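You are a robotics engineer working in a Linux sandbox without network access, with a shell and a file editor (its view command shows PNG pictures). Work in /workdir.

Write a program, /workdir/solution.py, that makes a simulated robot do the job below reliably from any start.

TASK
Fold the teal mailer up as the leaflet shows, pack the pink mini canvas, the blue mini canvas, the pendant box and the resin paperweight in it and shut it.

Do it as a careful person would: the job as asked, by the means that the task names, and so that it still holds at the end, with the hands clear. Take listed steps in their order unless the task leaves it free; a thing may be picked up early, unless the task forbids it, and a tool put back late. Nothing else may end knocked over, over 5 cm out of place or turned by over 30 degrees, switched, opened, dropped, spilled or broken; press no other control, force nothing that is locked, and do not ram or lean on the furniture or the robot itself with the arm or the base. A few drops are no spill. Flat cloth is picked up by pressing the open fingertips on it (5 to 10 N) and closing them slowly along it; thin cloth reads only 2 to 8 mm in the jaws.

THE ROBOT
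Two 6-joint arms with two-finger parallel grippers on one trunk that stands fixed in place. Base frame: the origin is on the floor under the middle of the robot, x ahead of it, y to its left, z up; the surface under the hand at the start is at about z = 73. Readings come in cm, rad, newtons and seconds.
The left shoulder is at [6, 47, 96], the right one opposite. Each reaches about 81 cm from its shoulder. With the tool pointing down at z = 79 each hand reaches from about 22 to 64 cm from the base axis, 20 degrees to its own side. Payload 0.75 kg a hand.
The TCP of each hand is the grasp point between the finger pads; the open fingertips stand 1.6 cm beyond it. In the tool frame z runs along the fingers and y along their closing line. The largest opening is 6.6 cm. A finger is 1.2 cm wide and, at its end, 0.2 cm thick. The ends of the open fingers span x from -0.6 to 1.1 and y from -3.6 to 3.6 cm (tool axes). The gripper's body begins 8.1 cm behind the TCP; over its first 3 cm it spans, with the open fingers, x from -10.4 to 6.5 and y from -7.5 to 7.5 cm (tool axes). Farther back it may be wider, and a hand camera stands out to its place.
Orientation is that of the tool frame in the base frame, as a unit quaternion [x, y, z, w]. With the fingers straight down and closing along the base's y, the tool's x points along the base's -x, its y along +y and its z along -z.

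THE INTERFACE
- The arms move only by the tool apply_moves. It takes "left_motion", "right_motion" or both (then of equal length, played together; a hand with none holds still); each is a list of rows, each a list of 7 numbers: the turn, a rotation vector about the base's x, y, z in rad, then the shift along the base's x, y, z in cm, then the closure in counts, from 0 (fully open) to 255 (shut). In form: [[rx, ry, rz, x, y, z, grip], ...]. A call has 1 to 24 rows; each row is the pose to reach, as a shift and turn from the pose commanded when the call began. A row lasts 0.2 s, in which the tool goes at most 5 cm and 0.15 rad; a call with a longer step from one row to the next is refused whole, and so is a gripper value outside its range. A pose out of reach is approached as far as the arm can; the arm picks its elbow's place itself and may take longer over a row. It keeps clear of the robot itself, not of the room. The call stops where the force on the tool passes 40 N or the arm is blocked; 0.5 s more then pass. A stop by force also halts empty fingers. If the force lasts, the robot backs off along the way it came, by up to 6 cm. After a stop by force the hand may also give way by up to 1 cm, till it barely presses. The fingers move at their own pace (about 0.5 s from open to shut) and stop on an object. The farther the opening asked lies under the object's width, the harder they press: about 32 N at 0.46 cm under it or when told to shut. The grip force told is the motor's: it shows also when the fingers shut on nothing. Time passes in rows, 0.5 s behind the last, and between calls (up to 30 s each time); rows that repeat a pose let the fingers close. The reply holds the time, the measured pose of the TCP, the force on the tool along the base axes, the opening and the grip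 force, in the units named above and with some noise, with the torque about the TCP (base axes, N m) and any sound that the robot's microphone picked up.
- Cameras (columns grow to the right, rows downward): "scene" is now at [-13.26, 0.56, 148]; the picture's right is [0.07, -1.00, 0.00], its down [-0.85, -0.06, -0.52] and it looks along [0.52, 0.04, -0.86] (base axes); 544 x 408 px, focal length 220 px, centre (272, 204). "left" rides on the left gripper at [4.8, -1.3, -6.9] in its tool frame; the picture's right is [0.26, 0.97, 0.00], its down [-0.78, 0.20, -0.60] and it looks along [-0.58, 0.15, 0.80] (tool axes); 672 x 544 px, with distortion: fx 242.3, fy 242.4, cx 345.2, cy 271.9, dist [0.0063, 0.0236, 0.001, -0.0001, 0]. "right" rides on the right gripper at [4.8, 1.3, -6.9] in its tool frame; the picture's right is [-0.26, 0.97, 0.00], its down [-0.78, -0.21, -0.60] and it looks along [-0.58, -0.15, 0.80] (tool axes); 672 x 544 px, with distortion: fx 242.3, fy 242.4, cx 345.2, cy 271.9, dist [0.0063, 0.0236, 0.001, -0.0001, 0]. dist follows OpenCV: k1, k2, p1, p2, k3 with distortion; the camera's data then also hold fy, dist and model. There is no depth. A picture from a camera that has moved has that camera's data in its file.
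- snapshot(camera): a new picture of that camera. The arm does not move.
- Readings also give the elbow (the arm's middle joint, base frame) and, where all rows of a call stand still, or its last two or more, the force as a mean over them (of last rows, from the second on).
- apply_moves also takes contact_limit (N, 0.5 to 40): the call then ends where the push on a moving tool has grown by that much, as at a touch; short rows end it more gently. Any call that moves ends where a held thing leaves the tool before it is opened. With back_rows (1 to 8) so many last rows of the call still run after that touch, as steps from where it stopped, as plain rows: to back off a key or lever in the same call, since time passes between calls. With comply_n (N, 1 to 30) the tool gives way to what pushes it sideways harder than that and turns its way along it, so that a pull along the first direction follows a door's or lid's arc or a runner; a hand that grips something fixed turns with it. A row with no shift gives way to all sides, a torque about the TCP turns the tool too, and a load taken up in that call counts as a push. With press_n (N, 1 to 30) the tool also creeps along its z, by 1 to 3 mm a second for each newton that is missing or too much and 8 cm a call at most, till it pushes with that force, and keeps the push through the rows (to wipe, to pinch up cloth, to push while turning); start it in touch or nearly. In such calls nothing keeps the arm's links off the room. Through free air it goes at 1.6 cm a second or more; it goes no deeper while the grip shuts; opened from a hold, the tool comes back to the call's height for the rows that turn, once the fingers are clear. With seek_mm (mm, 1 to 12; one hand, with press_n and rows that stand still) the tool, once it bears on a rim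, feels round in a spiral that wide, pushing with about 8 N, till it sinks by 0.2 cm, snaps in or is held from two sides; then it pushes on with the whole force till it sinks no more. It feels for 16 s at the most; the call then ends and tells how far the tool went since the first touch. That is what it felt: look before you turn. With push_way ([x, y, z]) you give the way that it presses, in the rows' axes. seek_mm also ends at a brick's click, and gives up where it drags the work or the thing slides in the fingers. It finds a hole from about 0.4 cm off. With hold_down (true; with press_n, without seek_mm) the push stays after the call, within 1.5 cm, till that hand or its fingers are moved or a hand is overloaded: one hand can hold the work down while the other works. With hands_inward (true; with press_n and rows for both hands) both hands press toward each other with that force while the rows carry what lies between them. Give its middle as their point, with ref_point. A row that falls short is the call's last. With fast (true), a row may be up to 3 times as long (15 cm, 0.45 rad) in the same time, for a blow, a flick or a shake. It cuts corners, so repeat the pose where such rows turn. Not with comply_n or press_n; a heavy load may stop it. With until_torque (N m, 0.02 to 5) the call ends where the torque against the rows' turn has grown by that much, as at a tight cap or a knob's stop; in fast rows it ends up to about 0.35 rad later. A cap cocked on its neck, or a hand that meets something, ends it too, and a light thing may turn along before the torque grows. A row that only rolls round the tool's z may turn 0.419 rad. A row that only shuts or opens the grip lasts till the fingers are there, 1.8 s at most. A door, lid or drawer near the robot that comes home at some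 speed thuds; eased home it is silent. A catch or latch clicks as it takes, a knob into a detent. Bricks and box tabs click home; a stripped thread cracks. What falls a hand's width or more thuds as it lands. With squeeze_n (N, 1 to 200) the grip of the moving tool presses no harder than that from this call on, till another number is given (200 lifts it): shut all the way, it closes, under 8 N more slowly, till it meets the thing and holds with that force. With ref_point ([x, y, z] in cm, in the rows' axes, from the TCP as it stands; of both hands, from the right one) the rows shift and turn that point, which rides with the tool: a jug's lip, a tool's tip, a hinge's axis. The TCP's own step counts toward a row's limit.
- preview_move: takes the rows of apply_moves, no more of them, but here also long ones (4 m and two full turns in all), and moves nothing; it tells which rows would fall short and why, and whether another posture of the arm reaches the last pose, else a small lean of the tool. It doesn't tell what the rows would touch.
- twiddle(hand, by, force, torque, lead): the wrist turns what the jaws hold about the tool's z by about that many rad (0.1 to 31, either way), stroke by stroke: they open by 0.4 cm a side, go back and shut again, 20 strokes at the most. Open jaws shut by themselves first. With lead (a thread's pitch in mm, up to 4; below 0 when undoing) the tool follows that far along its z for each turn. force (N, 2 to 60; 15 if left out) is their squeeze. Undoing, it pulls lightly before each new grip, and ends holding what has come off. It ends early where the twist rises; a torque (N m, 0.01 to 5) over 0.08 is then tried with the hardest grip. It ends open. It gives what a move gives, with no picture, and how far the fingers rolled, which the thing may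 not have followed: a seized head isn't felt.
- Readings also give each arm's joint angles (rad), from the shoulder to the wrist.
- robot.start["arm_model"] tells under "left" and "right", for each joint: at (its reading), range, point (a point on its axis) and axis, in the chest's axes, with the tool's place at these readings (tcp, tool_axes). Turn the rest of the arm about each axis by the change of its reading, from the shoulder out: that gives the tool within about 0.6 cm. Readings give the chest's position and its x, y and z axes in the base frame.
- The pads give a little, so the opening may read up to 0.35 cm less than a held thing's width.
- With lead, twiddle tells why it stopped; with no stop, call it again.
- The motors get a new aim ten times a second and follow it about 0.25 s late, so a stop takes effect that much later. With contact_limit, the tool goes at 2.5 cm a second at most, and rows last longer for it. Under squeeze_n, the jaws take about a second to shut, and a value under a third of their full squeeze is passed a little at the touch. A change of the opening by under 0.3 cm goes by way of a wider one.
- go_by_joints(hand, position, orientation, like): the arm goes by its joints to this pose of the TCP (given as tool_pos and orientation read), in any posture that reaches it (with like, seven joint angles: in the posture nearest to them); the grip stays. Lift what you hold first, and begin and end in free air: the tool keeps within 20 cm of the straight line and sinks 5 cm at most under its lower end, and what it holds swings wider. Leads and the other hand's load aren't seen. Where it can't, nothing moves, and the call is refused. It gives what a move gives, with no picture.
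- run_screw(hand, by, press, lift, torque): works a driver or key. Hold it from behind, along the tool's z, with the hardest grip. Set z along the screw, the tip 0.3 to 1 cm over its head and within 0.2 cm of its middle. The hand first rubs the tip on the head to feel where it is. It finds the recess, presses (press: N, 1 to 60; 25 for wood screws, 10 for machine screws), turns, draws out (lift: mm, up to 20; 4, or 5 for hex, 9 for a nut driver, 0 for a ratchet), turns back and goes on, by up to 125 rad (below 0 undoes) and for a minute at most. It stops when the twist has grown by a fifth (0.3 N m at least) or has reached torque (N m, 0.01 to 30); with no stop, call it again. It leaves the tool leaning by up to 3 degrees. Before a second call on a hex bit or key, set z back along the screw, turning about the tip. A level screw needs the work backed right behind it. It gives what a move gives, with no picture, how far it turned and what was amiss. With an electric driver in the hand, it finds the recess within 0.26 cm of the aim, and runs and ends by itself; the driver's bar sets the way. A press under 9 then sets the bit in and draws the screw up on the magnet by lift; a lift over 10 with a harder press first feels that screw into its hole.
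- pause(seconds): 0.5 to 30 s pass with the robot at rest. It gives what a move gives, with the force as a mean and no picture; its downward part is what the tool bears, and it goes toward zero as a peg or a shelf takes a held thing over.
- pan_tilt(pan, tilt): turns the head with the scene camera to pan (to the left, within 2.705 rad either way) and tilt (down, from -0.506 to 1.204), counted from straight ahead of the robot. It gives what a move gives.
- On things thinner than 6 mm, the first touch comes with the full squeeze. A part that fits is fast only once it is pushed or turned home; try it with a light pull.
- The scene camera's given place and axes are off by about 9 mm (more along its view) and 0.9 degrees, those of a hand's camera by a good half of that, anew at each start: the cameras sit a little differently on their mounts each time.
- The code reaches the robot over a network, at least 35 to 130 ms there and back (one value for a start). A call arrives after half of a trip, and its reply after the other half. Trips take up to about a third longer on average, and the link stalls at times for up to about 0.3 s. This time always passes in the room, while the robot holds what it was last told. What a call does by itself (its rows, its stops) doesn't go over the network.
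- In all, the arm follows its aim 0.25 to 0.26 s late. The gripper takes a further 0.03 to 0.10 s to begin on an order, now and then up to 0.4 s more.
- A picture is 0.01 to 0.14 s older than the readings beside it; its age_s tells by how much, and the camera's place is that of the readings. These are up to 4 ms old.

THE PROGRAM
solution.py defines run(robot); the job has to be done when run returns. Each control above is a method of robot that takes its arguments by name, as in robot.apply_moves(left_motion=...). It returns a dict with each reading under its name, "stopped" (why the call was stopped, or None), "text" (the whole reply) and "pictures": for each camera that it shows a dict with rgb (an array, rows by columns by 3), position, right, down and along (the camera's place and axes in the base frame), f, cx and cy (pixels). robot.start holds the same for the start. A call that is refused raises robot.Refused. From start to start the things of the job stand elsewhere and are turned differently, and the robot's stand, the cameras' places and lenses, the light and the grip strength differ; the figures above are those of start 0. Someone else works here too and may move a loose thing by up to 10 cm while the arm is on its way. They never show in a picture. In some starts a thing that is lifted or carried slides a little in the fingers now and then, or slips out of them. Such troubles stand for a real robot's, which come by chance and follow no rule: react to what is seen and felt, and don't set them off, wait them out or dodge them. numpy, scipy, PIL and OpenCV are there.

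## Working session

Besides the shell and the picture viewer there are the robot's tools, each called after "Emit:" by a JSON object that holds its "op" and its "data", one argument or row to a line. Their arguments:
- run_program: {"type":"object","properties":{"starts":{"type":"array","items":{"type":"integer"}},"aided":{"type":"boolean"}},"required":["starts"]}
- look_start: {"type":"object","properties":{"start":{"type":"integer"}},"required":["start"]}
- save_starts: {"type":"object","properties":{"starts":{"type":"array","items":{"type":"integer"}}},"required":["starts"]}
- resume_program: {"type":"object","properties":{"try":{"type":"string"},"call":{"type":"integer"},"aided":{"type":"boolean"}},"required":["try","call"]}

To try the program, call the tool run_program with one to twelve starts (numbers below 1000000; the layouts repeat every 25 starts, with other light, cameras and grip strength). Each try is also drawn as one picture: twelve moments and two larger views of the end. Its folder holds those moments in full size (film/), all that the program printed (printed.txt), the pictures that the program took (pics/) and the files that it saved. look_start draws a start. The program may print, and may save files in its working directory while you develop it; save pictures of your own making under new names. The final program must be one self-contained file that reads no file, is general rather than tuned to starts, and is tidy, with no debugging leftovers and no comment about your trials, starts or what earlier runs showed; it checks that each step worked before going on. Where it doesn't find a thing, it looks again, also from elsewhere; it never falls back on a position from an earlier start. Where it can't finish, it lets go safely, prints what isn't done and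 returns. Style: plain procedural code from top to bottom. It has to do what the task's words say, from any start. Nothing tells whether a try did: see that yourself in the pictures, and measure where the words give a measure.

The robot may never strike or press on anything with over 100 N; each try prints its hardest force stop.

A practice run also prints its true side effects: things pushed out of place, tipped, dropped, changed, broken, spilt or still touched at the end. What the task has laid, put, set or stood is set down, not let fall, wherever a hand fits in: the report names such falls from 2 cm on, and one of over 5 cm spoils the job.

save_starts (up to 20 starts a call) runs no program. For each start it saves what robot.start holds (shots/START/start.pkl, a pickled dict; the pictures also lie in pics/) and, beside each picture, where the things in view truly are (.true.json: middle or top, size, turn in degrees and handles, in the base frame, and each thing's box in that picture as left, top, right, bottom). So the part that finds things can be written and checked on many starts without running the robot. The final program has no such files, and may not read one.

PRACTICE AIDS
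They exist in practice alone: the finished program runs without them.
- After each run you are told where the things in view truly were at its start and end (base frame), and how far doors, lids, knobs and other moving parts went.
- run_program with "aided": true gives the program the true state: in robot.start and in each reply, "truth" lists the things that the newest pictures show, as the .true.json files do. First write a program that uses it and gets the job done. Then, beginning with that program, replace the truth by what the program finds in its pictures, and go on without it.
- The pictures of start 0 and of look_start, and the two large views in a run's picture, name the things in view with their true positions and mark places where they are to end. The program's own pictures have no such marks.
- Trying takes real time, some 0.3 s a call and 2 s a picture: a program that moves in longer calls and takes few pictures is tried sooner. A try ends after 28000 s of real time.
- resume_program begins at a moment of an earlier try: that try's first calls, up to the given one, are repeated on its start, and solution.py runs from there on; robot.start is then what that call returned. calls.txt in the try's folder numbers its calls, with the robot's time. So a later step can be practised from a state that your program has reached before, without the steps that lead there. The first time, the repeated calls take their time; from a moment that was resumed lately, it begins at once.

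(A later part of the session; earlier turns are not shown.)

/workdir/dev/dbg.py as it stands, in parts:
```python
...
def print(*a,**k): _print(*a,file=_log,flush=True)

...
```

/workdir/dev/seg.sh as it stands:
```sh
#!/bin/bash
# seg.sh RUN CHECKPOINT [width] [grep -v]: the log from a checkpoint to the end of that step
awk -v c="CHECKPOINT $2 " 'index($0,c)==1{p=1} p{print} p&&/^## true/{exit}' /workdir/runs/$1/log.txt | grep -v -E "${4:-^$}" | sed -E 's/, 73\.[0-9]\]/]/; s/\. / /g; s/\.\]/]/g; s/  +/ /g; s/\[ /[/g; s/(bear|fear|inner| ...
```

```bash
cd /workdir; sed -n '/^def counts/,/^def middle_of/p' solution.py
```

```text
def counts(opening):
    return int(np.clip(round(255 * (1 - opening / 6.6)), 0, 255))


def note(reply):
    """Keeps a reply's readings and counts the clicks heard."""
    if 'left_tool_pos' in reply:
        S['now'] = reply
        S['clicks'] += sum(line.count('click') for line in reply['text'].split('\n') if line.startswith('heard'))
    return reply


def read_pose(hand):
    return pose(Rot.from_quat(S['now'][hand + '_orientation']).as_matrix(), S['now'][hand + '_tool_pos'])


def true_pose(hand):
    """The reading, corrected by what the hand's camera has shown."""
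    T = read_pose(hand)
    return pose(T[:3, :3] @ S['twist'][hand], T[:3, 3] + S['shift'][hand])


def joints(hand):
    return np.array(S['now'][hand + '_joint angles'])[JOINTS]


def as_read(hand, T):
    """What the readings say when the tool truly is at T."""
    return pose(T[:3, :3] @ S['twist'][hand].T, T[:3, 3] - S['shift'][hand])


def between(T, goal, step, turn):
    """Poses from T to the goal, at most this step and turn apart."""
    g = gap(goal, T)
    n = int(max(np.linalg.norm(g[3:]) / step, np.linalg.norm(g[:3]) / turn)) + 1
    return [pose(cv2.Rodrigues(g[:3] * i / n)[0] @ T[:3, :3], T[:3, 3] + g[3:] * i / n) for i in range(1, n + 1)]


def rebase(hand):
    """Takes the hand's present miss as an error to be made up, not as a load."""
    S['aim'][hand] = inverse(S['chain'][hand], read_pose(hand), joints(hand))[0]


def commands_through(hand, way, step, turn, led):
    """The poses to command, a row apart, for a way of (pose, grip) points. Each joint may be led by its dead band."""
    chain, q, lead, band = S['chain'][hand], S['aim'][hand], S['lead'][hand], S['band'][hand]
    T = forward(chain, q)[0]
    last = forward(chain, q + lead)[0]
    out = [(last, S['grip'][hand])]
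    for goal, grip in way:
        S['grip'][hand] = S['grip'][hand] if grip is None else grip
        for T in between(T, as_read(hand, goal), step, turn):
            ahead = inverse(chain, T, q)[0]
            q, lead = ahead, np.clip(lead + 12 * led * (ahead - q), -band, band)
            lead = np.clip(q + lead, *chain['range'].T) - q
            out += [(C, S['grip'][hand]) for C in between(out[-1][0], forward(chain, q + lead)[0], 4.8, 0.145)]
    S['aim'][hand], S['lead'][hand] = q, lead
    return out


def play(ways, step=3.5, turn=0.125, touching=False, led=True, **options):
    """Takes one or both hands through their ways. A hand that is touching keeps its aim, so it presses but does not wind up."""
    plans = {hand: commands_through(hand, way, step, turn, led) for hand, way in ways.items()}
    count = max(len(plan) for plan in plans.values())
    plans = {hand: plan + plan[-1:] * (count - len(plan)) for hand, plan in plans.items()}
    for i in range(0, count - 1, 24):
        motions = {hand + '_motion': [[*map(float, gap(C, plan[i][0])), grip] for C, grip in plan[i + 1:i + 25]] for hand, plan in plans.items()}
        reply = note(S['robot'].apply_moves(**motions, **options))
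        short = 'out of reach' in reply['text']
        if reply['stopped'] or short:
            break
    for hand in HANDS:
        if reply['stopped'] or (short and hand in plans):
            S['lead'][hand] = np.zeros(6)
        if reply['stopped'] or (hand in plans and (short or not touching)):
            rebase(hand)
    return not (reply['stopped'] or short)


def move(hand, *goals, grip=None, **options):
    return play({hand: [(goal, grip) for goal in goals]}, **options)


def aim_of(hand):
    """The true pose that the hand is told to keep."""
    T = forward(S['chain'][hand], S['aim'][hand])[0]
    return pose(T[:3, :3] @ S['twist'][hand], T[:3, 3] + S['shift'][hand])


def settle(hand, goal, near=0.2, tries=2):
    """Corrects the hand's pose in free air till it is near the goal."""
    for _ in range(tries):
        g = gap(goal, true_pose(hand))
        if np.linalg.norm(g[3:]) < near and np.linalg.norm(g[:3]) < 0.12 * near:
            break
        move(hand, goal)
    return np.linalg.norm(gap(goal, true_pose(hand))[3:])


def shifted(T, by):
    return pose(T[:3, :3], T[:3, 3] + by)


def tip_of(finger=0, opening=6.6):
    """A fingertip in the tool frame: finger is -1 or 1 for one of them, 0 for the middle between them."""
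    return np.array([0.36, finger * opening / 2, 1.64])


def at(point, turn, tip):
    """The tool's pose that puts the tip at a point, both point and turn being given in the mailer frame."""
    return S['mailer'] @ pose(turn, np.array(point, float) - turn @ tip)


def wait(seconds):
    note(S['robot'].pause(seconds=seconds))


def snapshot(camera):
    return note(S['robot'].snapshot(camera=camera))['pictures'][camera]


def begin(robot):
    """Sets up the arms' models and finds how the cameras sit on the hands."""
    S.update(robot=robot, now=robot.start, grip={h: 0 for h in HANDS}, twist={h: np.eye(3) for h in HANDS},
             shift={h: np.zeros(3) for h in HANDS}, angles={}, mount={}, usual={h: np.eye(3) for h in HANDS},
             looked={}, clicks=0)
    S['chain'] = {h: arm_chain(robot.start['arm_model'][h], np.array(robot.start['chest position'])) for h in HANDS}
    S.update(aim={}, lead={h: np.zeros(6) for h in HANDS}, band={h: np.radians([0.15, 1.15, 0.4, 0.2, 0.35, 0.15]) for h in HANDS})
    for hand in HANDS:
        rebase(hand)
        S['mount'][hand] = fit_mount(robot.start['pictures'][hand], nominal_mount(hand), robot.start[hand + '_grip_width'])


# ---------------------------------------------------------------- getting about
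PARK = {'left': pose(frame(-UP, [0, 1, 0]), [31, 62, 104]), 'right': pose(frame(-UP, [0, 1, 0]), [30, -45, 103])}
# Points on the outside of a hand, in the tool frame: its fingers, their rail, the camera, the box behind and the wrist.
HAND = np.array([(x, y, z) for xs, ys, z in (((0.4,), (-3.5, 0, 3.5), 1.7), ((0,), (-5.5, 0, 5.5), -3), ((-2, 2), (-7.5, -2.5, 2.5, 7.5), -8),
                                             ((6.5,), (-2, 2), -7), ((-6.5, -11), (-2, 2), -9), ((-2.5, 2.5), (-2.5, 2.5), -16), ((-2.5, 2.5), (-2.5, 2.5), -22))
                 for x in xs for y in ys])


def plan_posture(hand, poses):
    """How ill a way through these poses suits the arm at best, and the posture in which to begin it."""
    chain, way = S['chain'][hand], [as_read(hand, T) for T in poses]
    plans = [(follow(chain, q, way) + 0.15 * (q[4] * S['aim'][hand][4] < 0), q) for q in postures_for(chain, way[0])]
    return min(plans, key=lambda plan: plan[0])


def strain(hand, poses):
    return plan_posture(hand, poses)[0]


def raised(T, height):
    return shifted(T, UP * max(0, height - T[2, 3]))


def swing(hand, q):
    """Goes through free air to a posture, joint by joint."""
    T = forward(S['chain'][hand], q)[0]
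    try:
        note(S['robot'].go_by_joints(hand=hand, position=T[:3, 3].tolist(), orientation=Rot.from_matrix(T[:3, :3]).as_quat().tolist(),
                                     like=np.insert(q, 2, 0).tolist()))
    except S['robot'].Refused:
        return False
    S['lead'][hand] = np.zeros(6)
    rebase(hand)
    return True


def passing_height(T):
    """How high the tool must be, at this place and so turned, for the hand to pass over the mailer."""
    if 'mailer' not in S:
        return TABLE
    card = surface(S['angles']) @ S['mailer'][:3, :3].T + S['mailer'][:3, 3]
    hand = HAND @ T[:3, :3].T
    near = np.linalg.norm(card[:, None, :2] - T[:2, 3] - hand[:, :2], axis=2) < 4
    return np.where(near, card[:, 2:] + 3.5 - hand[:, 2], TABLE).max()


def travel(hand, goal, height=TABLE + 9, grip=None, then=()):
    """Goes up, across by the joints and down to the goal, in the posture that suits the poses to follow.
    Keeps above the mailer and above the given height. Tells whether the hand got there."""
    chain = S['chain'][hand]
    up, over = (raised(T, max(height, passing_height(T))) for T in (aim_of(hand), goal))
    end = plan_posture(hand, [over, goal, *then])[1]
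    start = inverse(chain, as_read(hand, up), S['aim'][hand])[0]
    if start[4] * end[4] > 0 and min(abs(start[4]), abs(end[4])) > 0.15:
        count = int(np.abs(end - start).max() / 0.11) + 1
        way = [forward(chain, start + (end - start) * i / count)[0] for i in range(count + 1)]
        way = [pose(T[:3, :3] @ S['twist'][hand], T[:3, 3] + S['shift'][hand]) for T in way]
        need = [max(height - 1, passing_height(T)) for T in way]
        way = [raised(T, max(need[max(i - 1, 0):i + 2])) for i, T in enumerate(way)]
        if play({hand: [(way[0], None)] + [(T, grip) for T in way[1:] + [goal]]}, step=4.5, turn=0.14):
            return True
        if S['now']['stopped']:
            return False
    height = max(height + 3, TABLE + 9 + surface(S['angles'])[:, 2].max())
    move(hand, raised(aim_of(hand), height), step=4.5)
    while end[1] > -0.8 and (np.c_[HAND, np.ones(len(HAND))] @ forward(chain, end)[0][2]).min() < height - 4:
        end[1] -= 0.04
    swing(hand, end)
    return np.abs(joints(hand) - end).max() < 0.5 and move(hand, over, goal, grip=grip, step=4.5)


def park(hand):
    if np.linalg.norm(true_pose(hand)[:3, 3] - PARK[hand][:3, 3]) > 4:
        travel(hand, PARK[hand], TABLE + 12)


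# ---------------------------------------------------------------- keeping track of the mailer
def look(hand, loose=None, wide=1, astray=0.25):
    """Takes a picture with a hand's camera and corrects the mailer's pose, its loose creases and the hand's own pose.
    wide scales the doubt about the mailer's pose, astray is that about the hand's place. Tells whether the mailer was recognised."""
    pic, read, before = snapshot(hand), read_pose(hand), S['mailer']
    moved = np.abs(joints(hand) - S['looked'][hand]).max() if hand in S['looked'] else None
    still = moved is not None and moved < 0.03
    twist, shift = (S['twist'][hand], S['shift'][hand]) if still else (S['usual'][hand], np.zeros(3))
    unsure = 3.5 if moved is None else 1.3 + min(1.2, 0.5 * moved)

    def slack(wide, astray):
        hand_slack = [0.01] * 3 + [0.06] * 3 if still else [np.radians(unsure + astray)] * 3 + [astray, astray, 0.15 + astray / 3]
        return np.r_[0.05 * wide, 1.2 * wide, 1.2 * wide, hand_slack]

    def poses(w):
        return before @ nudge([0, 0, *w[:3], 0]), pose(read[:3, :3] @ twist @ cv2.Rodrigues(w[3:6])[0], read[:3, 3] + shift + w[6:])

    def view(w):
        M, T = poses(w)
        return np.linalg.inv(M) @ T @ S['mount'][hand]

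    w, angles, matched, total = fit_hand_view(pic, view, slack(wide, astray), S['angles'], loose or {}, max(wide, 2 * astray))
    if matched < max(25, 0.7 * total):
        other = seek_in_view(pic, view, slack(wide, 1.6 * astray) if astray > 1 else slack(3.5, astray), S['angles'], loose or {})
        if other[2] > 1.2 * matched + 10 and other[2] / other[3] > matched / max(total, 1) + 0.12:
            w, angles, matched, total = other
    if matched < max(18, 0.4 * total) or np.abs(w / slack(wide, astray))[3:].max() > (8 if still else 4):
        return False
    S['angles'], (S['mailer'], T) = angles, poses(w)
    S['twist'][hand], S['shift'][hand] = read[:3, :3].T @ T[:3, :3], shift + w[6:]
    S['usual'][hand] = S['usual'][hand] @ cv2.Rodrigues(w[3:6] * (1 if moved is None else 0.3))[0]
    S['looked'][hand] = joints(hand)
    return True


def seen_from_head():
    """The mailer's pose as the head's camera sees it near where it is thought to be, or None."""
    pic = snapshot('scene')
    cam = np.linalg.inv(S['mailer']) @ camera_of(pic)
    w, _, matched, total = fit_view(pic, lambda w: nudge(w) @ cam, [0.004, 0.004, 0.1, 2, 2, 0.6], S['angles'], {}, (10, 8, 6, 4, 3, 3))
    return level(S['mailer'] @ np.linalg.inv(nudge(w))) if matched > max(70, 0.3 * total) else None


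def square_up(seen, trust):
    """The left hand's camera cannot tell a turn of the hand about the upright from one of the mailer; the head's can. Turns both to agree with it."""
    error = 90 if seen is None else wrap(yaw_of(seen) - yaw_of(S['mailer']))
    if abs(error) < 8:
        T, turn = true_pose('left'), turn_about(UP, trust * error)
        S['mailer'] = pose(turn, T[:3, 3] - turn @ T[:3, 3]) @ S['mailer']
        S['twist']['left'] = S['twist']['left'] @ turn_about(T[2, :3], trust * error)
        S['usual']['left'] = S['usual']['left'] @ turn_about(T[2, :3], trust ** 3 * error)


def overview():
    """A pose from which the left hand's camera sees the mailer."""
    x, y = S['mailer'][:2, 3]
    height = 27 if S['angles'].get('back', 0) > 20 and S['angles'].get('lid', 0) < 60 else 17
    return pose(frame(-UP, [0, 1, 0]), [np.clip(x - 5, 30, 48), max(y, 5), TABLE + height])


def find_mailer(loose=None):
    """Finds the mailer afresh: roughly with the head's camera, then with the left hand's. A box looks alike from both ends, so it is taken not to have turned round."""
    yaws = yaw_of(S['mailer']) + np.arange(-108, 109, 6) if angle_of('outerL') > 80 else np.arange(-180, 180, 6)
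    for pan, tilt in ((0.45, 0.95), (0.1, 1.0), (0.75, 0.9)):
        park('left')
        note(S['robot'].pan_tilt(pan=pan, tilt=tilt))
        T = mailer_in_scene(snapshot('scene'), S['angles'], yaws)
        if T is None:
            continue
        S['mailer'] = T
        travel('left', overview(), TABLE + 17)
        if look('left', loose, 3):
            square_up(T, 1)
            return True
    return False


def see_mailer(loose=None, wide=2):
    """Looks for the mailer from where the left hand is, then from above, then afresh."""
    return look('left', loose, wide) or (travel('left', overview(), TABLE + 17) and look('left', loose, wide)) or find_mailer(loose)


def apart(T, U):
    """How far two poses lie from each other, in cm; five degrees count as one."""
    return np.linalg.norm(gap(T, U) * [12, 12, 12, 1, 1, 1])


def come_to(way_of, loose, grip=0):
    """Brings the left hand to the first pose of a way, and looks at the mailer from there.
    way_of gives the way, which is worked out anew if the mailer is not where it was thought to be."""
    sought = False
    for _ in range(4):
        way = way_of()
        if strain('left', way) > 3.5:
            return False
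        there = travel('left', way[0], grip=grip, then=way[1:])
        if there and (look('left', loose, 0.8) or sought):
            square_up(seen_from_head(), 0.75)
            if apart(way_of()[0], way[0]) < 4:
                return True
        else:
            sought = find_mailer(loose)
    return False


def pinch(hand, T):
    """Shuts the fingers at a pose. Tells whether they then hold card."""
    settle(hand, T)
    move(hand, *[T] * 4, grip=255, squeeze_n=200, touching=True)
    return has_card(hand)


def has_card(hand):
    return 0.08 < S['now'][hand + '_grip_width'] < 0.7


def unpinch(hand, opening=4.0):
    move(hand, *[aim_of(hand)] * 2, grip=counts(opening), squeeze_n=200, touching=True)
    rebase(hand)


# ---------------------------------------------------------------- sliding the flat blank
HUB = (38.5, 39.0)


def pressing(force):
    return {'press_n': force, 'push_way': [0, 0, -1], 'touching': True}


def press_down(hand, T, force, **options):
    """Sets the fingertips down at a pose and presses."""
    move(hand, shifted(T, UP * 1.2))
    settle(hand, shifted(T, UP * 1.2), 0.15)
    move(hand, shifted(T, UP * 0.1), step=1)
    return move(hand, *[aim_of(hand)] * 5, **pressing(force), **options)


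def lift_off(hand, by=5, grip=None, **options):
    move(hand, shifted(aim_of(hand), UP * 1.2), touching=True, grip=grip, **options)
    rebase(hand)
    move(hand, shifted(aim_of(hand), UP * by))


def middle_of(M):
```

```bash
cd /workdir; for r in runs/091_*; do echo "== $r"; grep -E "crease_flap<fold_wing|wait<crease|<crease_flap|## true" $r/log.txt | grep -E "wing" | python3 -c "
import sys,re
out=[];last=None
for l in sys.stdin:
    m=dict(re.findall(r'(wing[LR])=(-?\d+)',l)); t=re.search(r' t(\d+) (\w+)',l)
    k=(m.get('wingR'),m.get('wingL'))
    if k!=last: out.append((t.group(1)+':'+t.group(2)[:4] if t else '##')+' R%s L%s'%k)
    last=k
print(' | '.join(out))
"; done; grep -n "truth" dev/dbg.py | head -20
```

```text
== runs/091_start51
927:crea RNone LNone | 938:crea R144 L7 | 966:crea R112 L-6 | 967:unpi R102 LNone | 968:crea R90 LNone | ## R87 LNone | 1027:crea R87 L66 | 1052:crea R87 L67 | 1054:unpi R87 L50 | 1054:crea R87 L51 | ## R87 L38 | 1094:pinc R87 L37 | 1101:crea R87 L142 | 1129:crea R87 L92 | 1130:unpi R87 L86 | 1426:unpi R87 L85 | ## R89 L89
== runs/091_start53

== runs/091_start55
757:crea RNone LNone | 768:crea R143 L4 | 796:crea R100 LNone | 797:unpi R86 LNone | 864:crea R86 L142 | 892:crea R86 L89 | 893:unpi R86 L85 | ## R89 L89
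== runs/091_start57
## R2 LNone | 817:crea RNone LNone | 819:pinc R2 LNone | 828:crea R143 L7 | 856:crea R101 L2 | 858:unpi R86 L2 | ## R86 LNone | 914:pinc R86 L2 | 922:crea R86 L144 | 950:crea R86 L96 | 952:unpi R86 L86 | ## R89 L89
== runs/091_start58
891:crea RNone LNone | 892:pinc R2 LNone | 901:crea R142 L6 | 929:crea R98 LNone | 930:unpi R86 LNone | 986:crea R85 LNone | 988:pinc R85 L2 | 997:crea R85 L144 | 1025:crea R85 L97 | 1026:unpi R85 L87 | ## R85 L86 | ## R89 L89
== runs/091_start59
## R-2 LNone | 805:crea RNone LNone | 816:crea R141 L6 | 844:crea R97 L2 | 845:unpi R85 L2 | ## R85 LNone | 901:pinc R85 L2 | 910:crea R85 L144 | 938:crea R85 L97 | 940:unpi R85 L86 | ## R89 L89
== runs/091_start60
836:crea RNone LNone | 846:crea R141 L7 | 874:crea R96 L4 | 876:unpi R85 L3 | ## R85 LNone | 941:crea R85 L144 | 969:crea R85 L96 | 971:unpi R85 L86 | ## R89 L89
== runs/091_start62
787:crea RNone LNone | 798:crea R141 L7 | 826:crea R98 L2 | 827:unpi R85 LNone | 883:pinc R85 L2 | 892:crea R85 L143 | 920:crea R85 L95 | 922:unpi R85 L86 | ## R89 L89
== runs/091_start63
843:crea RNone L-2 | 846:pinc RNone L-3 | 854:crea R141 L6 | 882:crea R97 L2 | 884:unpi R85 L2 | 938:crea R85 LNone | 949:crea R85 L144 | 977:crea R85 L97 | 978:unpi R85 L86 | ## R84 L86 | ## R89 L89
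== runs/091_start64
## R-2 LNone | 777:crea RNone LNone | 778:pinc R-2 LNone | 787:crea R144 L6 | 815:crea R105 L-2 | 816:unpi R87 LNone | 885:crea R87 L142 | 913:crea R87 L90 | 914:unpi R87 L85 | ## R89 L89
== runs/091_start70
872:crea RNone LNone | 884:crea R89 L-15 | 909:crea R71 L-19 | 910:unpi R71 L-18 | 912:crea R71 L-6 | 957:crea R71 L-2 | 960:pinc R69 L-2 | 964:crea R142 L7 | 992:crea R100 LNone | 994:unpi R86 LNone | ## R85 LNone | 1074:crea R85 L143 | 1102:crea R85 L94 | 1103:unpi R85 L86 | ## R89 L89
== runs/091_start74
## R2 LNone | 914:crea RNone LNone | 924:crea R140 L8 | 952:crea R92 L5 | 954:unpi R84 L2 | ## R84 LNone | 1033:crea R84 L2 | 1034:pinc R84 L-6 | 1043:crea R84 L140 | 1071:crea R84 L94 | 1072:unpi R84 L84 | ## R89 L89
7:    for e in r.get('truth',[]): TR[e['name']]=e
8:    if 'truth' in r: S['truth']=r['truth']
19:    return {SHORT[e['name'][12:]]:e['now'] for e in (S.get('truth',[]) if cur else TR.values()) if 'now' in e}
38:    pickle.dump(dict(pic={q:v for q,v in pic.items() if q not in('white','teal','light','is_teal','grid','bright')},guess=g0,before=A0,cam=cam,angles=ang,args=(a,k),truth=tangles(False),hand=hand,ok=ok),open(f'look{NL[0]:03d}.pkl','wb')); NL[0]+=1
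69:def thing_truth(name):
109:    T,pic=_see_thing(name); print('   scene',name,None if T is None else (T[:3,3],round(yaw_of(T))),'true',thing_truth(name)); return T,pic
112:    T=_look_at_thing(hand,name,near); print('   thing',hand,name,None if T is None else (T[:3,3],round(yaw_of(T))),'true',thing_truth(name)); return T
```

```bash
cd /workdir; dev/seg.sh 091_start74 fold_wingL0 220 | head -40; grep CHECKPOINT runs/091_start74/log.txt; cat dev/dbg.py; cat dev/x88.py
```

```text
CHECKPOINT fold_front0 6 t 15.4
CHECKPOINT fold_back0 116 t 199.1
CHECKPOINT fold_ear_bearL0 229 t 402.9
CHECKPOINT fold_ear_fearL0 258 t 464.0
CHECKPOINT fold_ear_fearR0 287 t 537.9
CHECKPOINT crease_sides0 316 t 613.1
CHECKPOINT close_side_R0 336 t 694.5
CHECKPOINT close_side_L0 371 t 748.1
CHECKPOINT fold_wing_R0 437 t 863.7
CHECKPOINT fold_wing_L0 477 t 968.6
CHECKPOINT pack_pinkcanvas0 526 t 1086.7
CHECKPOINT pack_bluecanvas0 575 t 1154.3
CHECKPOINT pack_pendantbox0 617 t 1211.8
CHECKPOINT pack_paperweight0 651 t 1258.8
CHECKPOINT fold_tuck0 688 t 1312.6
CHECKPOINT shut_lid0 711 t 1349.5
CHECKPOINT shut_lid1 729 t 1407.9
import pickle,time,os
np.set_printoptions(precision=2,suppress=True,linewidth=200)
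TR={}
def where(hand, tip): return (np.linalg.inv(S['mailer']) @ true_pose(hand) @ [*tip, 1])[:3]
_note=note
def note(r):
    for e in r.get('truth',[]): TR[e['name']]=e
    if 'truth' in r: S['truth']=r['truth']
    if 'heard' in r.get('text',''): print('   HEARD',NC[0],[l for l in r['text'].split('\n') if 'heard' in l])
    if r.get('stopped'): print('  STOP',NC[0],str(r['stopped'])[:130])
    elif 'text' in r:
        x=[l for l in extra(r) if 'heard' not in l]
        if x: print('   TEXT',NC[0],x)
    return _note(r)
SHORT={'front wall':'front','back wall':'back','lid':'lid','tuck flap':'tuck'}
for _s,_S in (('left','L'),('right','R')):
    for _a,_b in (('front ear','fear'),('back ear','bear'),('outer wall','outer'),('wall top','top'),('inner wall','inner'),('lid wing','wing')): SHORT[_s+' '+_a]=_b+_S
def tangles(cur=True):
    return {SHORT[e['name'][12:]]:e['now'] for e in (S.get('truth',[]) if cur else TR.values()) if 'now' in e}
def fmt(d,lim=1.5): return ' '.join(f"{n}={a:.0f}" for n,a in sorted(d.items()) if abs(a)>=lim)
def angs():
    m=TR.get('teal mailer'); s='' if m is None else f"{m['centre']} y{m['yaw']:.0f} t{m['tilt']:.0f} "
    return s+fmt(tangles())
def extra(r):
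    return [l[:260] for l in r['text'].split('\n') if not any(l.startswith(k) for k in ('t:','left_','right_','chest','head','left joints','right joints','stops so','stopped in','taken'))]
def show(tag,h='left',tip=None):
    r=S['now']; tip=tip_of() if tip is None else tip
    print(f"{NC[0]} {tag} {h[0]} {where(h,tip).round(1)} F{np.array(r[h+'_ft_force']).round(0)} w{r[h+'_grip_width']:.1f} | {angs()}",*extra(r))
def true_mailer():
    m=TR['teal mailer']; S['mailer']=flat_pose(*m['centre'][:2],m['yaw'])
_look=look; NL=[0]
def look(hand,*a,**k):
    t=time.process_time(); M0=S['mailer']; A0=dict(S['angles']); g0=np.linalg.inv(M0)@true_pose(hand)@S['mount'][hand]
    ok=_look(hand,*a,**k); pic,cam,ang,n,tot,w=S['fit']; M=S['mailer']; m=TR.get('teal mailer'); ta=tangles()
    e='' if m is None else f"err {M[:2,3]-m['centre'][:2]} {wrap(yaw_of(M)-m['yaw']):.1f}"
    d=' '.join(f"{q}={v:.0f}"+(f"({ta[q]:.0f})" if q in ta else '') for q,v in ang.items() if q in ((a[0] if a else k.get('loose')) or {}))
    print(f"{NC[0]} look{NL[0]} {hand[0]} {'ok' if ok else 'FAIL'} {n}/{tot} {e} {d} tw{np.degrees(w[3:6]).round(1)} sh{w[6:].round(1)} {time.process_time()-t:.1f}s")
    pickle.dump(dict(pic={q:v for q,v in pic.items() if q not in('white','teal','light','is_teal','grid','bright')},guess=g0,before=A0,cam=cam,angles=ang,args=(a,k),truth=tangles(False),hand=hand,ok=ok),open(f'look{NL[0]:03d}.pkl','wb')); NL[0]+=1
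    if not ok and CHEAT:
        snapshot('scene'); true_mailer(); S['angles'].update(tangles()); return True
    return ok
CHEAT=False
NC=[0]
class Spy:
    def __init__(s,r): s.r=r; s.start=r.start; s.Refused=r.Refused
    def __getattr__(s,n):
        def f(**k):
            NC[0]+=1
            try: r=getattr(s.r,n)(**k)
            except s.Refused as e: print('  REFUSED',NC[0],n,str(e)[:200]); raise
            if n=='go_by_joints': print('  joints',NC[0],k['hand'],np.degrees(k['like']).round(),'->',np.degrees(r[k['hand']+'_joint angles']).round(),'t',S['now']['t'],r['t'])
            return r
        return f
def checkpoint(name):
    print('CHECKPOINT',name,NC[0],'t',S['now']['t'])
    pickle.dump(({k:v for k,v in S.items() if k not in('robot','now','fit')},NC[0],TR),open(f'cp_{name}.pkl','wb'))
def restore(robot,path):
    st,NC[0],tr=pickle.load(open(path,'rb')); S['clicks']=0; S.update(st); TR.update(tr); S['robot']=Spy(robot); note(robot.start); S.setdefault('usual',dict(S['twist'])); S.setdefault('looked',{'left':joints('left')}); S.setdefault('clicks',0)
_print=print; _log=open('log.txt','a')
def print(*a,**k): _print(*a,file=_log,flush=True)

def rep(t,tip=None,cam='left',h='left'):
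    snapshot(cam); show(t,h,tip=tip)
def both(t,tip=None,side='L'):
    a={}
    if S['grip']['right']>200: snapshot('right'); a=tangles()
    snapshot('left'); a.update(tangles()); r=S['now']; m=TR['teal mailer']
    print(f"{NC[0]} {t} {where('left',corner() if tip is None else tip).round(1)} F{np.array(r['left_ft_force']).round(0)} R{np.array(r['right_ft_force']).round(0)} w{r['left_grip_width']:.2f} | {m['centre']} y{m['yaw']:.0f} t{m['tilt']:.0f}",' '.join(f'{k}={v:.1f}' for k,v in sorted(a.items()) if k in('front','back','lid') or k[-1]==side))
def thing_truth(name):
    e=TR.get({'pink canvas':'pink mini canvas','blue canvas':'blue mini canvas','paperweight':'resin paperweight'}.get(name,name))
    return None if e is None else (e['centre'][:2],e['foot_top_z'][1],e['yaw'],e['tilt'])
def lidrep(t):
    a={}
    for c in ('scene','left'): snapshot(c); a.update(tangles())
    r=S['now']; m=TR['teal mailer']
    print(f"{NC[0]} {t} F{np.array(r['left_ft_force']).round(0)} e{(S['mailer'][:3,:3].T@gap(true_pose('left'),aim_of('left'))[3:]).round(1)}{np.degrees(S['mailer'][:3,:3].T@gap(true_pose('left'),aim_of('left'))[:3]).round(0)} w{r['left_grip_width']:.2f} | {m['centre']} y{m['yaw']:.0f} t{m['tilt']:.0f}",' '.join(f'{k}={v:.1f}' for k,v in sorted(a.items()) if k in('front','back','lid','tuck','wingL','wingR')))

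import sys,traceback
T0=time.time(); LIMIT=2900
class Enough(Exception): pass
_play=play
def play(ways,*a,**k):
    if time.time()-T0>LIMIT: raise Enough()
    ok=_play(ways,*a,**k); f=sys._getframe(1); names=[]
    while f and len(names)<2:
        if f.f_code.co_name not in('move','wrapped','<genexpr>','play'): names.append(f.f_code.co_name)
        f=f.f_back
    h=list(ways)[0]; r=S['now']
    if 'mailer' in S: print(f"  {NC[0]} t{r['t']:.0f} {'<'.join(names)} {h[0]} {where(h,tip_of()).round(1)} e{apart(true_pose(h),list(ways.values())[0][-1][0]):.1f} F{np.array(r[h+'_ft_force']).round(0)} w{r[h+'_grip_width']:.2f} | {angs()}")
    return ok
STEPN={}
def _wrap(name,cp):
    f=globals()[name]
    def wrapped(*a,**k):
        tag=name+''.join('_'+x.replace(' ','') for x in a if isinstance(x,str))
        if cp:
            STEPN[tag]=STEPN.get(tag,-1)+1; checkpoint(tag+str(STEPN[tag]))
        else: print('>',NC[0],tag,*[np.round(x,1) for x in a if isinstance(x,(int,float))])
        r=f(*a,**k)
        M=S.get('mailer')
        print('##' if cp else '<',NC[0],tag,'->',r if not isinstance(r,(np.ndarray,tuple)) else 'val',f"t{S['now']['t']:.0f} wall{time.time()-T0:.0f}",'' if M is None else f"M{M[:2,3]} {yaw_of(M):.0f}",fmt(S['angles']) if cp else '')
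        if cp: print('## true',fmt(tangles(False)))
        return r
    globals()[name]=wrapped
for _n in 'fold_front fold_back fold_ear crease_sides close_side fold_wing pack fold_tuck shut_lid'.split(): _wrap(_n,True)
for _n in 'find_mailer drag lift_edge scoop_up take_flap carry station come_to work_ear hold_lid lock_side pin_down crease_flap take_thing stow lid_is_shut'.split(): _wrap(_n,False)
_see_thing=see_thing
def see_thing(name):
    T,pic=_see_thing(name); print('   scene',name,None if T is None else (T[:3,3],round(yaw_of(T))),'true',thing_truth(name)); return T,pic
_look_at_thing=look_at_thing
def look_at_thing(hand,name,near):
    T=_look_at_thing(hand,name,near); print('   thing',hand,name,None if T is None else (T[:3,3],round(yaw_of(T))),'true',thing_truth(name)); return T
_choose_hold=choose_hold
def choose_hold(name,T):
    c=_choose_hold(name,T); print('   choice',c); return c
_square_up=square_up
def square_up(seen,trust):
    m=TR.get('teal mailer'); b=yaw_of(S['mailer']); _square_up(seen,trust)
    if m: print(f"   square hand {wrap(b-m['yaw']):.1f} head",None if seen is None else round(wrap(yaw_of(seen)-m['yaw']),1),'err',S['mailer'][:2,3]-m['centre'][:2])
def go_on(first=0,last=99,tries=2):
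    steps=job()[first:last]
    try:
        while steps and any(steps[0][1](*steps[0][2:]) for _ in range(tries)): steps.pop(0)
        print('### END',len(steps),'left',[s[0] for s in steps[:1]],'t',S['now']['t'])
        if not steps and last==99: clear_hands(); snapshot('scene'); print('### FINAL',angs())
    except Exception: print('### CRASH',traceback.format_exc())
def run(robot):
    begin(Spy(robot)); note(robot.start); park('right'); go_on()
_follows=follows
def follows(way):
    for i in range(0,len(way),7):
        ok=_follows(way[i:i+7]); print('   gripF',S['now']['left_grip_force'])
        if not ok: return False
    return True
def run(robot):
    import copy
    st,NC[0],tr=pickle.load(open('/workdir/runs/082_start14/cp_poised.pkl','rb'))
    S['clicks']=0; S.update(st); S['robot']=Spy(robot); note(robot.start); S['usual']=dict(S['twist']); S['looked']={'left':joints('left')+1}
    for h in HANDS: rebase(h); S['lead'][h]=np.zeros(6); S['shift'][h]=np.zeros(3)
    S['mailer']=flat_pose(55.7,33,-139); S['angles'].update(wingL=0,wingR=0,tuck=-30,lid=0,back=85)
    park('right'); park('left'); print(find_mailer({'tuck':6}))
    for f,a in ((fold_wing,['R']),(fold_wing,['L']),(fold_tuck,[]),(shut_lid,[])):
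        if not (f(*a) or (f is not shut_lid and (f(*a) or f(*a)))): break
    lidrep('end'); wait(20); lidrep('later'); clear_hands(); snapshot('scene'); print('### FINAL',angs())
```

```bash
cd /workdir; for r in runs/091_*; do echo "== $r"; grep -E "crease_flap<fold_wing|pinch<crease_flap|STOP" $r/log.txt | awk '/wing[LR]=14[0-9]/{print p; print; getline; print} {p=$0}' | sed -E 's/(fear|bear|outer|inner|top)[LR]=[0-9]+ ?//g; s/  +/ /g; s/crease_flap<fold_wing//; s/, 73\.1//' | cut -c1-150; done; cat dev/off.py | head -60
```

```text
== runs/091_start51
 448 t929 pinch<crease_flap l [11.4 7. 12.8] e0.1 F[ 5. 1. -4.] w0.18 | [38.8, 27.3, 73.4] y98 t1 
 450 t938  l [ 8.9 3.7 13.5] e3.5 F[25. 14. 6.] w0.23 | [39.3, 27.1, 73.3] y95 t2 back=85 lid=-4 tuck=-16 wingL=7 wingR=144
 452 t966  l [ 9.2 4.1 12.8] e1.1 F[14. 5. -1.] w0.21 | [40.5, 27.3, 74.6] y105 t12 lid=10 tuck=-5 wingL=-6 wingR=112
 511 t1094 pinch<crease_flap l [-10.7 4.3 12.8] e0.2 F[11. -1. -4.] w0.18 | [42.5, 23.7, 73.2] y-82 t0 front=89 wingL=37 wingR=87
 513 t1101  l [-7.3 6. 14.4] e2.4 F[-11. 20. 18.] w0.26 | [42.3, 22.9] y-75 t0 front=89 lid=-4 tuck=-19 wingL=142 wingR=87
 515 t1129  l [-7.5 3.4 13.7] e1.3 F[ 1. -9. 1.] w0.18 | [42.5, 22.8] y-76 t0 front=89 lid=4 wingL=92 wingR=87
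== runs/091_start53
== runs/091_start55
 336 t759 pinch<crease_flap l [11.3 7.2 12.7] e0.3 F[-5. -4. 4.] w0.19 | [38.2, 27.8, 73.3] y99 t1 
 338 t768  l [ 6.8 5.3 13.1] e0.8 F[17. -6. 2.] w0.21 | [37.6, 27.8, 73.3] y96 t1 tuck=-18 wingL=4 wingR=143
 340 t796  l [ 8.3 4.5 12.9] e0.3 F[13. -3. -1.] w0.19 | [38.2, 27.6, 73.5] y99 t2 tuck=-7 wingR=100
 373 t855 pinch<crease_flap l [-11.5 7.4 12.7] e0.1 F[-9. -3. -0.] w0.19 | [42.7, 26.1, 73.2] y-87 t0 front=90 wingR=86
 375 t864  l [-7.7 7.1 14.3] e2.2 F[-9. 19. 13.] w0.23 | [42.0, 25.3, 73.7] y-82 t3 front=90 lid=-9 tuck=-17 wingL=142 wingR=86
 377 t892  l [-8.9 5.2 13.8] e1.1 F[10. -5. -6.] w0.19 | [41.7, 24.7, 73.4] y-80 t2 front=90 lid=-4 wingL=89 wingR=86
== runs/091_start57
 389 t819 pinch<crease_flap l [11.4 6.6 12.7] e0.1 F[2. 6. 6.] w0.18 | [38.7, 27.0, 73.2] y98 t0 wingR=2
 391 t828  l [ 7.2 4.2 13. ] e1.5 F[22. 1. 1.] w0.20 | [39.1, 26.6, 73.4] y93 t2 back=86 tuck=-11 wingL=7 wingR=143
 393 t856  l [ 8.5 3.6 12.9] e0.5 F[16. 0. 1.] w0.20 | [39.5, 26.7, 73.9] y97 t6 lid=6 wingL=2 wingR=101
 426 t914 pinch<crease_flap l [-11.4 6.8 12.7] e0.1 F[-12. -1. 3.] w0.18 | [42.7, 25.8] y-88 t0 front=87 wingL=2 wingR=86
 428 t922  l [-6.9 5.7 13.3] e1.2 F[-17. 17. 6.] w0.27 | [41.9, 25.6, 73.3] y-79 t1 front=87 lid=-12 tuck=-9 wingL=144 wingR=86
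 430 t950  l [-7.9 4.1 13.5] e0.7 F[ 8. -11. -8.] w0.20 | [42.5, 25.6, 73.2] y-82 t1 front=87 lid=-8 wingL=96 wingR=86
== runs/091_start58
 440 t892 pinch<crease_flap l [11.3 6.3 12.9] e0.2 F[-4. -3. 3.] w0.20 | [39.4, 27.0, 73.3] y101 t1 wingR=2
 442 t901  l [ 7.1 4.3 12.7] e1.2 F[19. -3. -6.] w0.23 | [40.7, 26.7, 73.6] y95 t3 tuck=-2 wingL=6 wingR=142
 444 t929  l [ 8.3 3.7 12.7] e0.5 F[16. -2. -6.] w0.20 | [40.1, 26.6, 73.2] y99 t0 wingR=98
 481 t988 pinch<crease_flap l [-11.4 6.5 12.9] e0.1 F[-9. -0. 2.] w0.20 | [43.1, 24.8] y-89 t0 front=86 wingL=2 wingR=85
 483 t997  l [-6.7 5.1 12.7] e1.2 F[-12. 14. 3.] w0.33 | [42.4, 24.9, 73.6] y-81 t3 front=86 lid=-11 tuck=-5 wingL=144 wingR=85
 485 t1025  l [-8.1 3.8 13.2] e0.6 F[ 6. -9. -7.] w0.20 | [43.2, 24.8, 73.6] y-84 t3 front=86 lid=-4 wingL=97 wingR=85
== runs/091_start59
 380 t807 pinch<crease_flap l [11.3 6.8 12.7] e0.2 F[3. 2. 6.] w0.17 | [39.2, 27.1, 73.3] y101 t1 
 382 t816  l [ 6.9 4.8 12.7] e1.0 F[19. -5. -4.] w0.21 | [39.9, 27.0, 73.6] y96 t1 back=86 tuck=-6 wingL=6 wingR=141
 384 t844  l [ 8.1 4.2 12.7] e0.5 F[16. -5. -4.] w0.17 | [39.8, 26.7, 73.5] y99 t1 wingL=2 wingR=97
 416 t901 pinch<crease_flap l [-11.4 6.7 12.7] e0.2 F[-11. -1. 2.] w0.21 | [42.9, 26.1, 73.2] y-87 t0 front=87 wingL=2 wingR=85
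 418 t910  l [-6.9 5.7 12.9] e1.2 F[-14. 16. 5.] w0.32 | [42.9, 26.2, 73.7] y-85 t3 front=87 lid=-9 tuck=-6 wingL=144 wingR=85
 420 t938  l [-8.9 4.4 13.2] e1.0 F[11. -3. -8.] w0.21 | [43.2, 26.0, 73.7] y-84 t3 front=87 wingL=97 wingR=85
== runs/091_start60
 395 t837 pinch<crease_flap l [11.4 6.5 12.9] e0.1 F[ 8. 7. -7.] w0.20 | [39.1, 27.1, 73.2] y100 t0 
 397 t846  l [ 6.8 4.6 12.5] e0.9 F[19. -5. -5.] w0.20 | [40.1, 26.7, 73.4] y92 t1 back=88 tuck=-3 wingL=7 wingR=141
 399 t874  l [ 8.2 3.8 12.7] e0.5 F[18. -4. -4.] w0.20 | [39.7, 26.7] y95 t0 wingL=4 wingR=96
 432 t932 pinch<crease_flap l [-11.4 6.5 12.6] e0.2 F[-10. -3. 2.] w0.20 | [43.6, 25.3, 73.2] y-89 t0 front=86 wingR=85
 434 t941  l [-6.5 5.2 12.7] e1.1 F[-14. 13. 3.] w0.35 | [43.4, 25.6, 73.9] y-85 t5 front=86 lid=-9 tuck=-6 wingL=144 wingR=85
 436 t969  l [-8.5 3.9 13. ] e0.6 F[ 9. -7. -10.] w0.20 | [43.9, 25.3, 73.8] y-86 t4 front=86 lid=-2 wingL=96 wingR=85
== runs/091_start62
 363 t789 pinch<crease_flap l [11.4 7. 13. ] e0.2 F[ 8. -0. -12.] w0.18 | [39.3, 27.6, 73.6] y98 t1 
 365 t798  l [ 6.8 4.9 12.9] e0.9 F[18. -6. -2.] w0.20 | [39.7, 27.2, 73.7] y92 t1 back=86 tuck=-6 wingL=7 wingR=141
 367 t826  l [ 8. 4.2 12.8] e0.5 F[14. -5. -4.] w0.20 | [40.0, 27.0, 73.7] y96 t2 wingL=2 wingR=98
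 399 t883 pinch<crease_flap l [-11.3 7. 12.9] e0.1 F[-10. -0. 4.] w0.18 | [43.1, 25.8] y-89 t0 front=88 wingL=2 wingR=85
 401 t892  l [-7.1 6.1 13.4] e1.5 F[-12. 15. 9.] w0.33 | [42.6, 25.3, 73.6] y-85 t3 front=88 lid=-12 tuck=-10 wingL=143 wingR=85
 403 t920  l [-8.7 4.6 13.5] e0.8 F[ 8. -5. -7.] w0.18 | [42.8, 25.0, 73.5] y-85 t2 front=88 lid=-4 wingL=95 wingR=85
== runs/091_start63
 402 t846 pinch<crease_flap l [11.3 6.3 13.1] e0.3 F[ 10. 1. -11.] w0.17 | [39.6, 27.5, 73.4] y102 t2 lid=2 wingL=-3
 404 t854  l [ 7. 4.1 12.7] e1.1 F[20. -3. -4.] w0.17 | [40.5, 27.0, 73.4] y94 t2 tuck=-3 wingL=6 wingR=141
 406 t882  l [ 8.1 3.5 12.7] e0.5 F[15. -3. -2.] w0.19 | [40.5, 26.8, 73.4] y98 t1 wingL=2 wingR=97
 442 t940 pinch<crease_flap l [-11.3 6.6 12.8] e0.2 F[-12. -4. 2.] w0.17 | [43.4, 24.7, 73.2] y-89 t0 front=86 wingR=85
 444 t949  l [-6.7 5.5 12.8] e1.3 F[-16. 15. 5.] w0.34 | [43.3, 24.7, 73.8] y-83 t4 front=86 lid=-11 tuck=-7 wingL=144 wingR=85
 446 t977  l [-8.4 4.2 13.1] e0.6 F[ 8. -7. -9.] w0.17 | [43.9, 24.5, 73.7] y-85 t3 front=86 lid=-3 wingL=97 wingR=85
== runs/091_start64
 365 t778 pinch<crease_flap l [11.3 6.9 12.8] e0.1 F[-6. 2. 5.] w0.18 | [39.4, 27.0, 73.2] y100 t0 wingR=-2
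 367 t787  l [ 7.3 4.7 13.4] e1.7 F[18. 2. 5.] w0.26 | [39.2, 27.3, 73.3] y99 t2 back=85 lid=-3 tuck=-15 wingL=6 wingR=144
 369 t815  l [ 8.6 4.1 13. ] e0.4 F[14. -1. 0.] w0.22 | [39.9, 27.3, 74.1] y103 t9 lid=9 tuck=-4 wingL=-2 wingR=105
 404 t875 pinch<crease_flap l [-11.5 7.5 12.6] e0.2 F[6. 1. 4.] w0.18 | [43.3, 25.9] y-87 t0 front=88 wingR=87
 406 t885  l [-8. 6.9 14.1] e2.3 F[-12. 21. 13.] w0.22 | [42.2, 24.5, 73.3] y-77 t1 front=88 lid=-11 tuck=-12 wingL=142 wingR=87
 408 t913  l [-8.7 4.9 13.7] e0.8 F[10. -5. -6.] w0.22 | [42.2, 24.1, 73.2] y-76 t0 front=88 lid=-6 wingL=90 wingR=87
== runs/091_start70
 467 t960 pinch<crease_flap l [ 9.6 4.5 12.9] e0.2 F[ 1. 0. -0.] w0.19 | [39.2, 26.8, 73.2] y100 t0 wingL=-2 wingR=69
 468 t964  l [ 7.2 4.6 13.4] e1.8 F[23. -0. 1.] w0.19 | [39.5, 26.8, 73.6] y95 t3 back=86 tuck=-14 wingL=7 wingR=142
 470 t992  l [ 8.3 4.3 13. ] e0.3 F[16. -4. -4.] w0.19 | [39.5, 26.6, 73.4] y100 t2 wingR=100
 511 t1064 pinch<crease_flap l [-11.4 7.2 12.7] e0.2 F[6. 1. 0.] w0.19 | [43.3, 25.6, 73.2] y-86 t0 front=86 wingR=85
 513 t1074  l [-8. 6.6 13.9] e2.2 F[-14. 24. 10.] w0.26 | [42.0, 25.2, 73.3] y-78 t1 front=86 lid=-14 tuck=-13 wingL=143 wingR=85
 515 t1102  l [-8.6 4.8 13.7] e0.9 F[ 8. -7. -5.] w0.19 | [42.4, 24.9, 73.2] y-79 t0 front=86 lid=-7 wingL=94 wingR=85
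== runs/091_start74
 463 t916 pinch<crease_flap l [11.4 6.8 12.8] e0.2 F[ 9. 6. -9.] w0.18 | [39.7, 26.7, 73.4] y100 t1 
 465 t924  l [ 6.2 5.7 12.4] e0.8 F[ 17. -14. -6.] w0.22 | [40.5, 26.2, 73.6] y91 t2 back=86 wingL=8 wingR=140
 467 t952  l [ 7.6 4.5 12.7] e0.9 F[18. -9. -3.] w0.25 | [40.7, 25.9, 73.7] y94 t2 wingL=5 wingR=92
 513 t1034 pinch<crease_flap l [-11.8 7.2 12.8] e0.5 F[-11. 1. 2.] w0.25 | [42.6, 24.4, 73.3] y-84 t1 front=85 wingL=-6 wingR=84
 515 t1043  l [-6.9 6. 12.7] e1.4 F[-15. 16. 3.] w0.40 | [43.7, 24.1, 74.6] y-89 t9 front=85 lid=-9 wingL=140 wingR=84
 517 t1071  l [-9.1 4.7 13.2] e1.2 F[12. -4. -8.] w0.29 | [43.6, 24.0, 74.5] y-88 t8 lid=2 wingL=94 wingR=84
import pickle
for f in 'p_head p_model p_see p_finger p_arm p_move p_look p_ops p_side p_item p_pack p_shut p_main'.split(): exec(open(f'/workdir/dev/{f}.py').read())
np.set_printoptions(precision=2,suppress=True,linewidth=200)
def cp(path):
    st,_,tr=pickle.load(open('/workdir/runs/'+path+'.pkl','rb')); S.update(st); return tr
def _box(x,y,z,d=0.9):
    g=np.array(np.meshgrid(*[np.linspace(a,b,int((b-a)/d)+2) for a,b in (x,y,z)],indexing='ij')).reshape(3,-1).T
    lo,hi=g.min(0),g.max(0); return g[((g==lo)|(g==hi)).any(1)]
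PARTS={'rail':_box((-2,2.3),(-7.5,7.5),(-11.7,-8.1)),'cube':_box((4,6.5),(-2.3,2.3),(-10,-7)),'wrist':_box((-2.5,2.5),(-2.5,2.5),(-24,-11.7)),
 'box':_box((-2.2,2.2),(-2.3,2.3),(-1.6,1.6))@turn_about([0,1,0],-30).T+[-8.5,0,-10.9]}
def finger_points(w,s):
    P=[]
    for t in np.arange(0,9.7,0.5):
        x0,x1=max(-0.2-0.03*t-0.3*max(0,t-3),-1.8),min(0.85+0.21*t,1.9); y1=min(0.2+0.416*t,3.1)
        P+=[(x,s*(w/2+y),1.64-t) for x in np.linspace(x0,x1,4) for y in np.linspace(0,y1,4)]
    return np.array(P)
FAR=[cv2.distanceTransform((CHART!=k).astype(np.uint8),cv2.DIST_L2,5)/20 for k in range(len(NAMES))]
def clearance(T,angles,w=0.3,skip=(),skip_fingers=()):
    """T: tool pose in the mailer frame -> sorted list of (gap, part, panel)"""
    out=[]; sh=fold(angles)
    for part,P in {**PARTS,'f+':finger_points(w,1),'f-':finger_points(w,-1)}.items():
        Q=P@T[:3,:3].T+T[:3,3]; out.append((round(Q[:,2].min(),1),part,'table'))
        for k,n in enumerate(NAMES):
            if n in skip or (part[0]=='f' and n in skip_fingers): continue
            L=(Q-sh[1][k])@sh[0][k]; c=np.clip((L[:,0]+24)*20,0,959).astype(int); r=np.clip((L[:,1]+14)*20,0,899).astype(int)
            out.append((round(max(0,np.hypot(FAR[k][r,c],L[:,2]).min()-0.14),1),part,n))
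    return sorted(out)
def rel(T): return np.linalg.inv(S['mailer'])@T
def worst(lst,n=3): return ' '.join(f'{g:.1f}:{p}/{q}' for g,p,q in lst[:n])
HANDPTS=np.vstack(list(PARTS.values()))[::7]
def trouble(hand,poses,detail=False):
    bad,q=plan_posture(hand,poses); qs=[]; T=as_read(hand,poses[0]); keep=0
    if bad>3 and not detail: return bad
    for goal in poses:
        for T in between(T,as_read(hand,goal),8,0.3):
            if detail: q=inverse(S['chain'][hand],T,q)[0]; qs.append(q)
            P=HANDPTS@T[:3,:3].T+T[:3,3]; low=P[P[:,2]<90]
            keep=max(keep,0.3*max(0,22-low[:,0].min()) if len(low) else 0)
    return (bad+keep,np.degrees(np.array(qs))) if detail else bad+keep
def footprint(M,angles):
    P=rim_points(fold(angles),np.array([0,0,50.]),RIM)[0]@M[:3,:3].T+M[:3,3]; return P.min(0),P.max(0)
```

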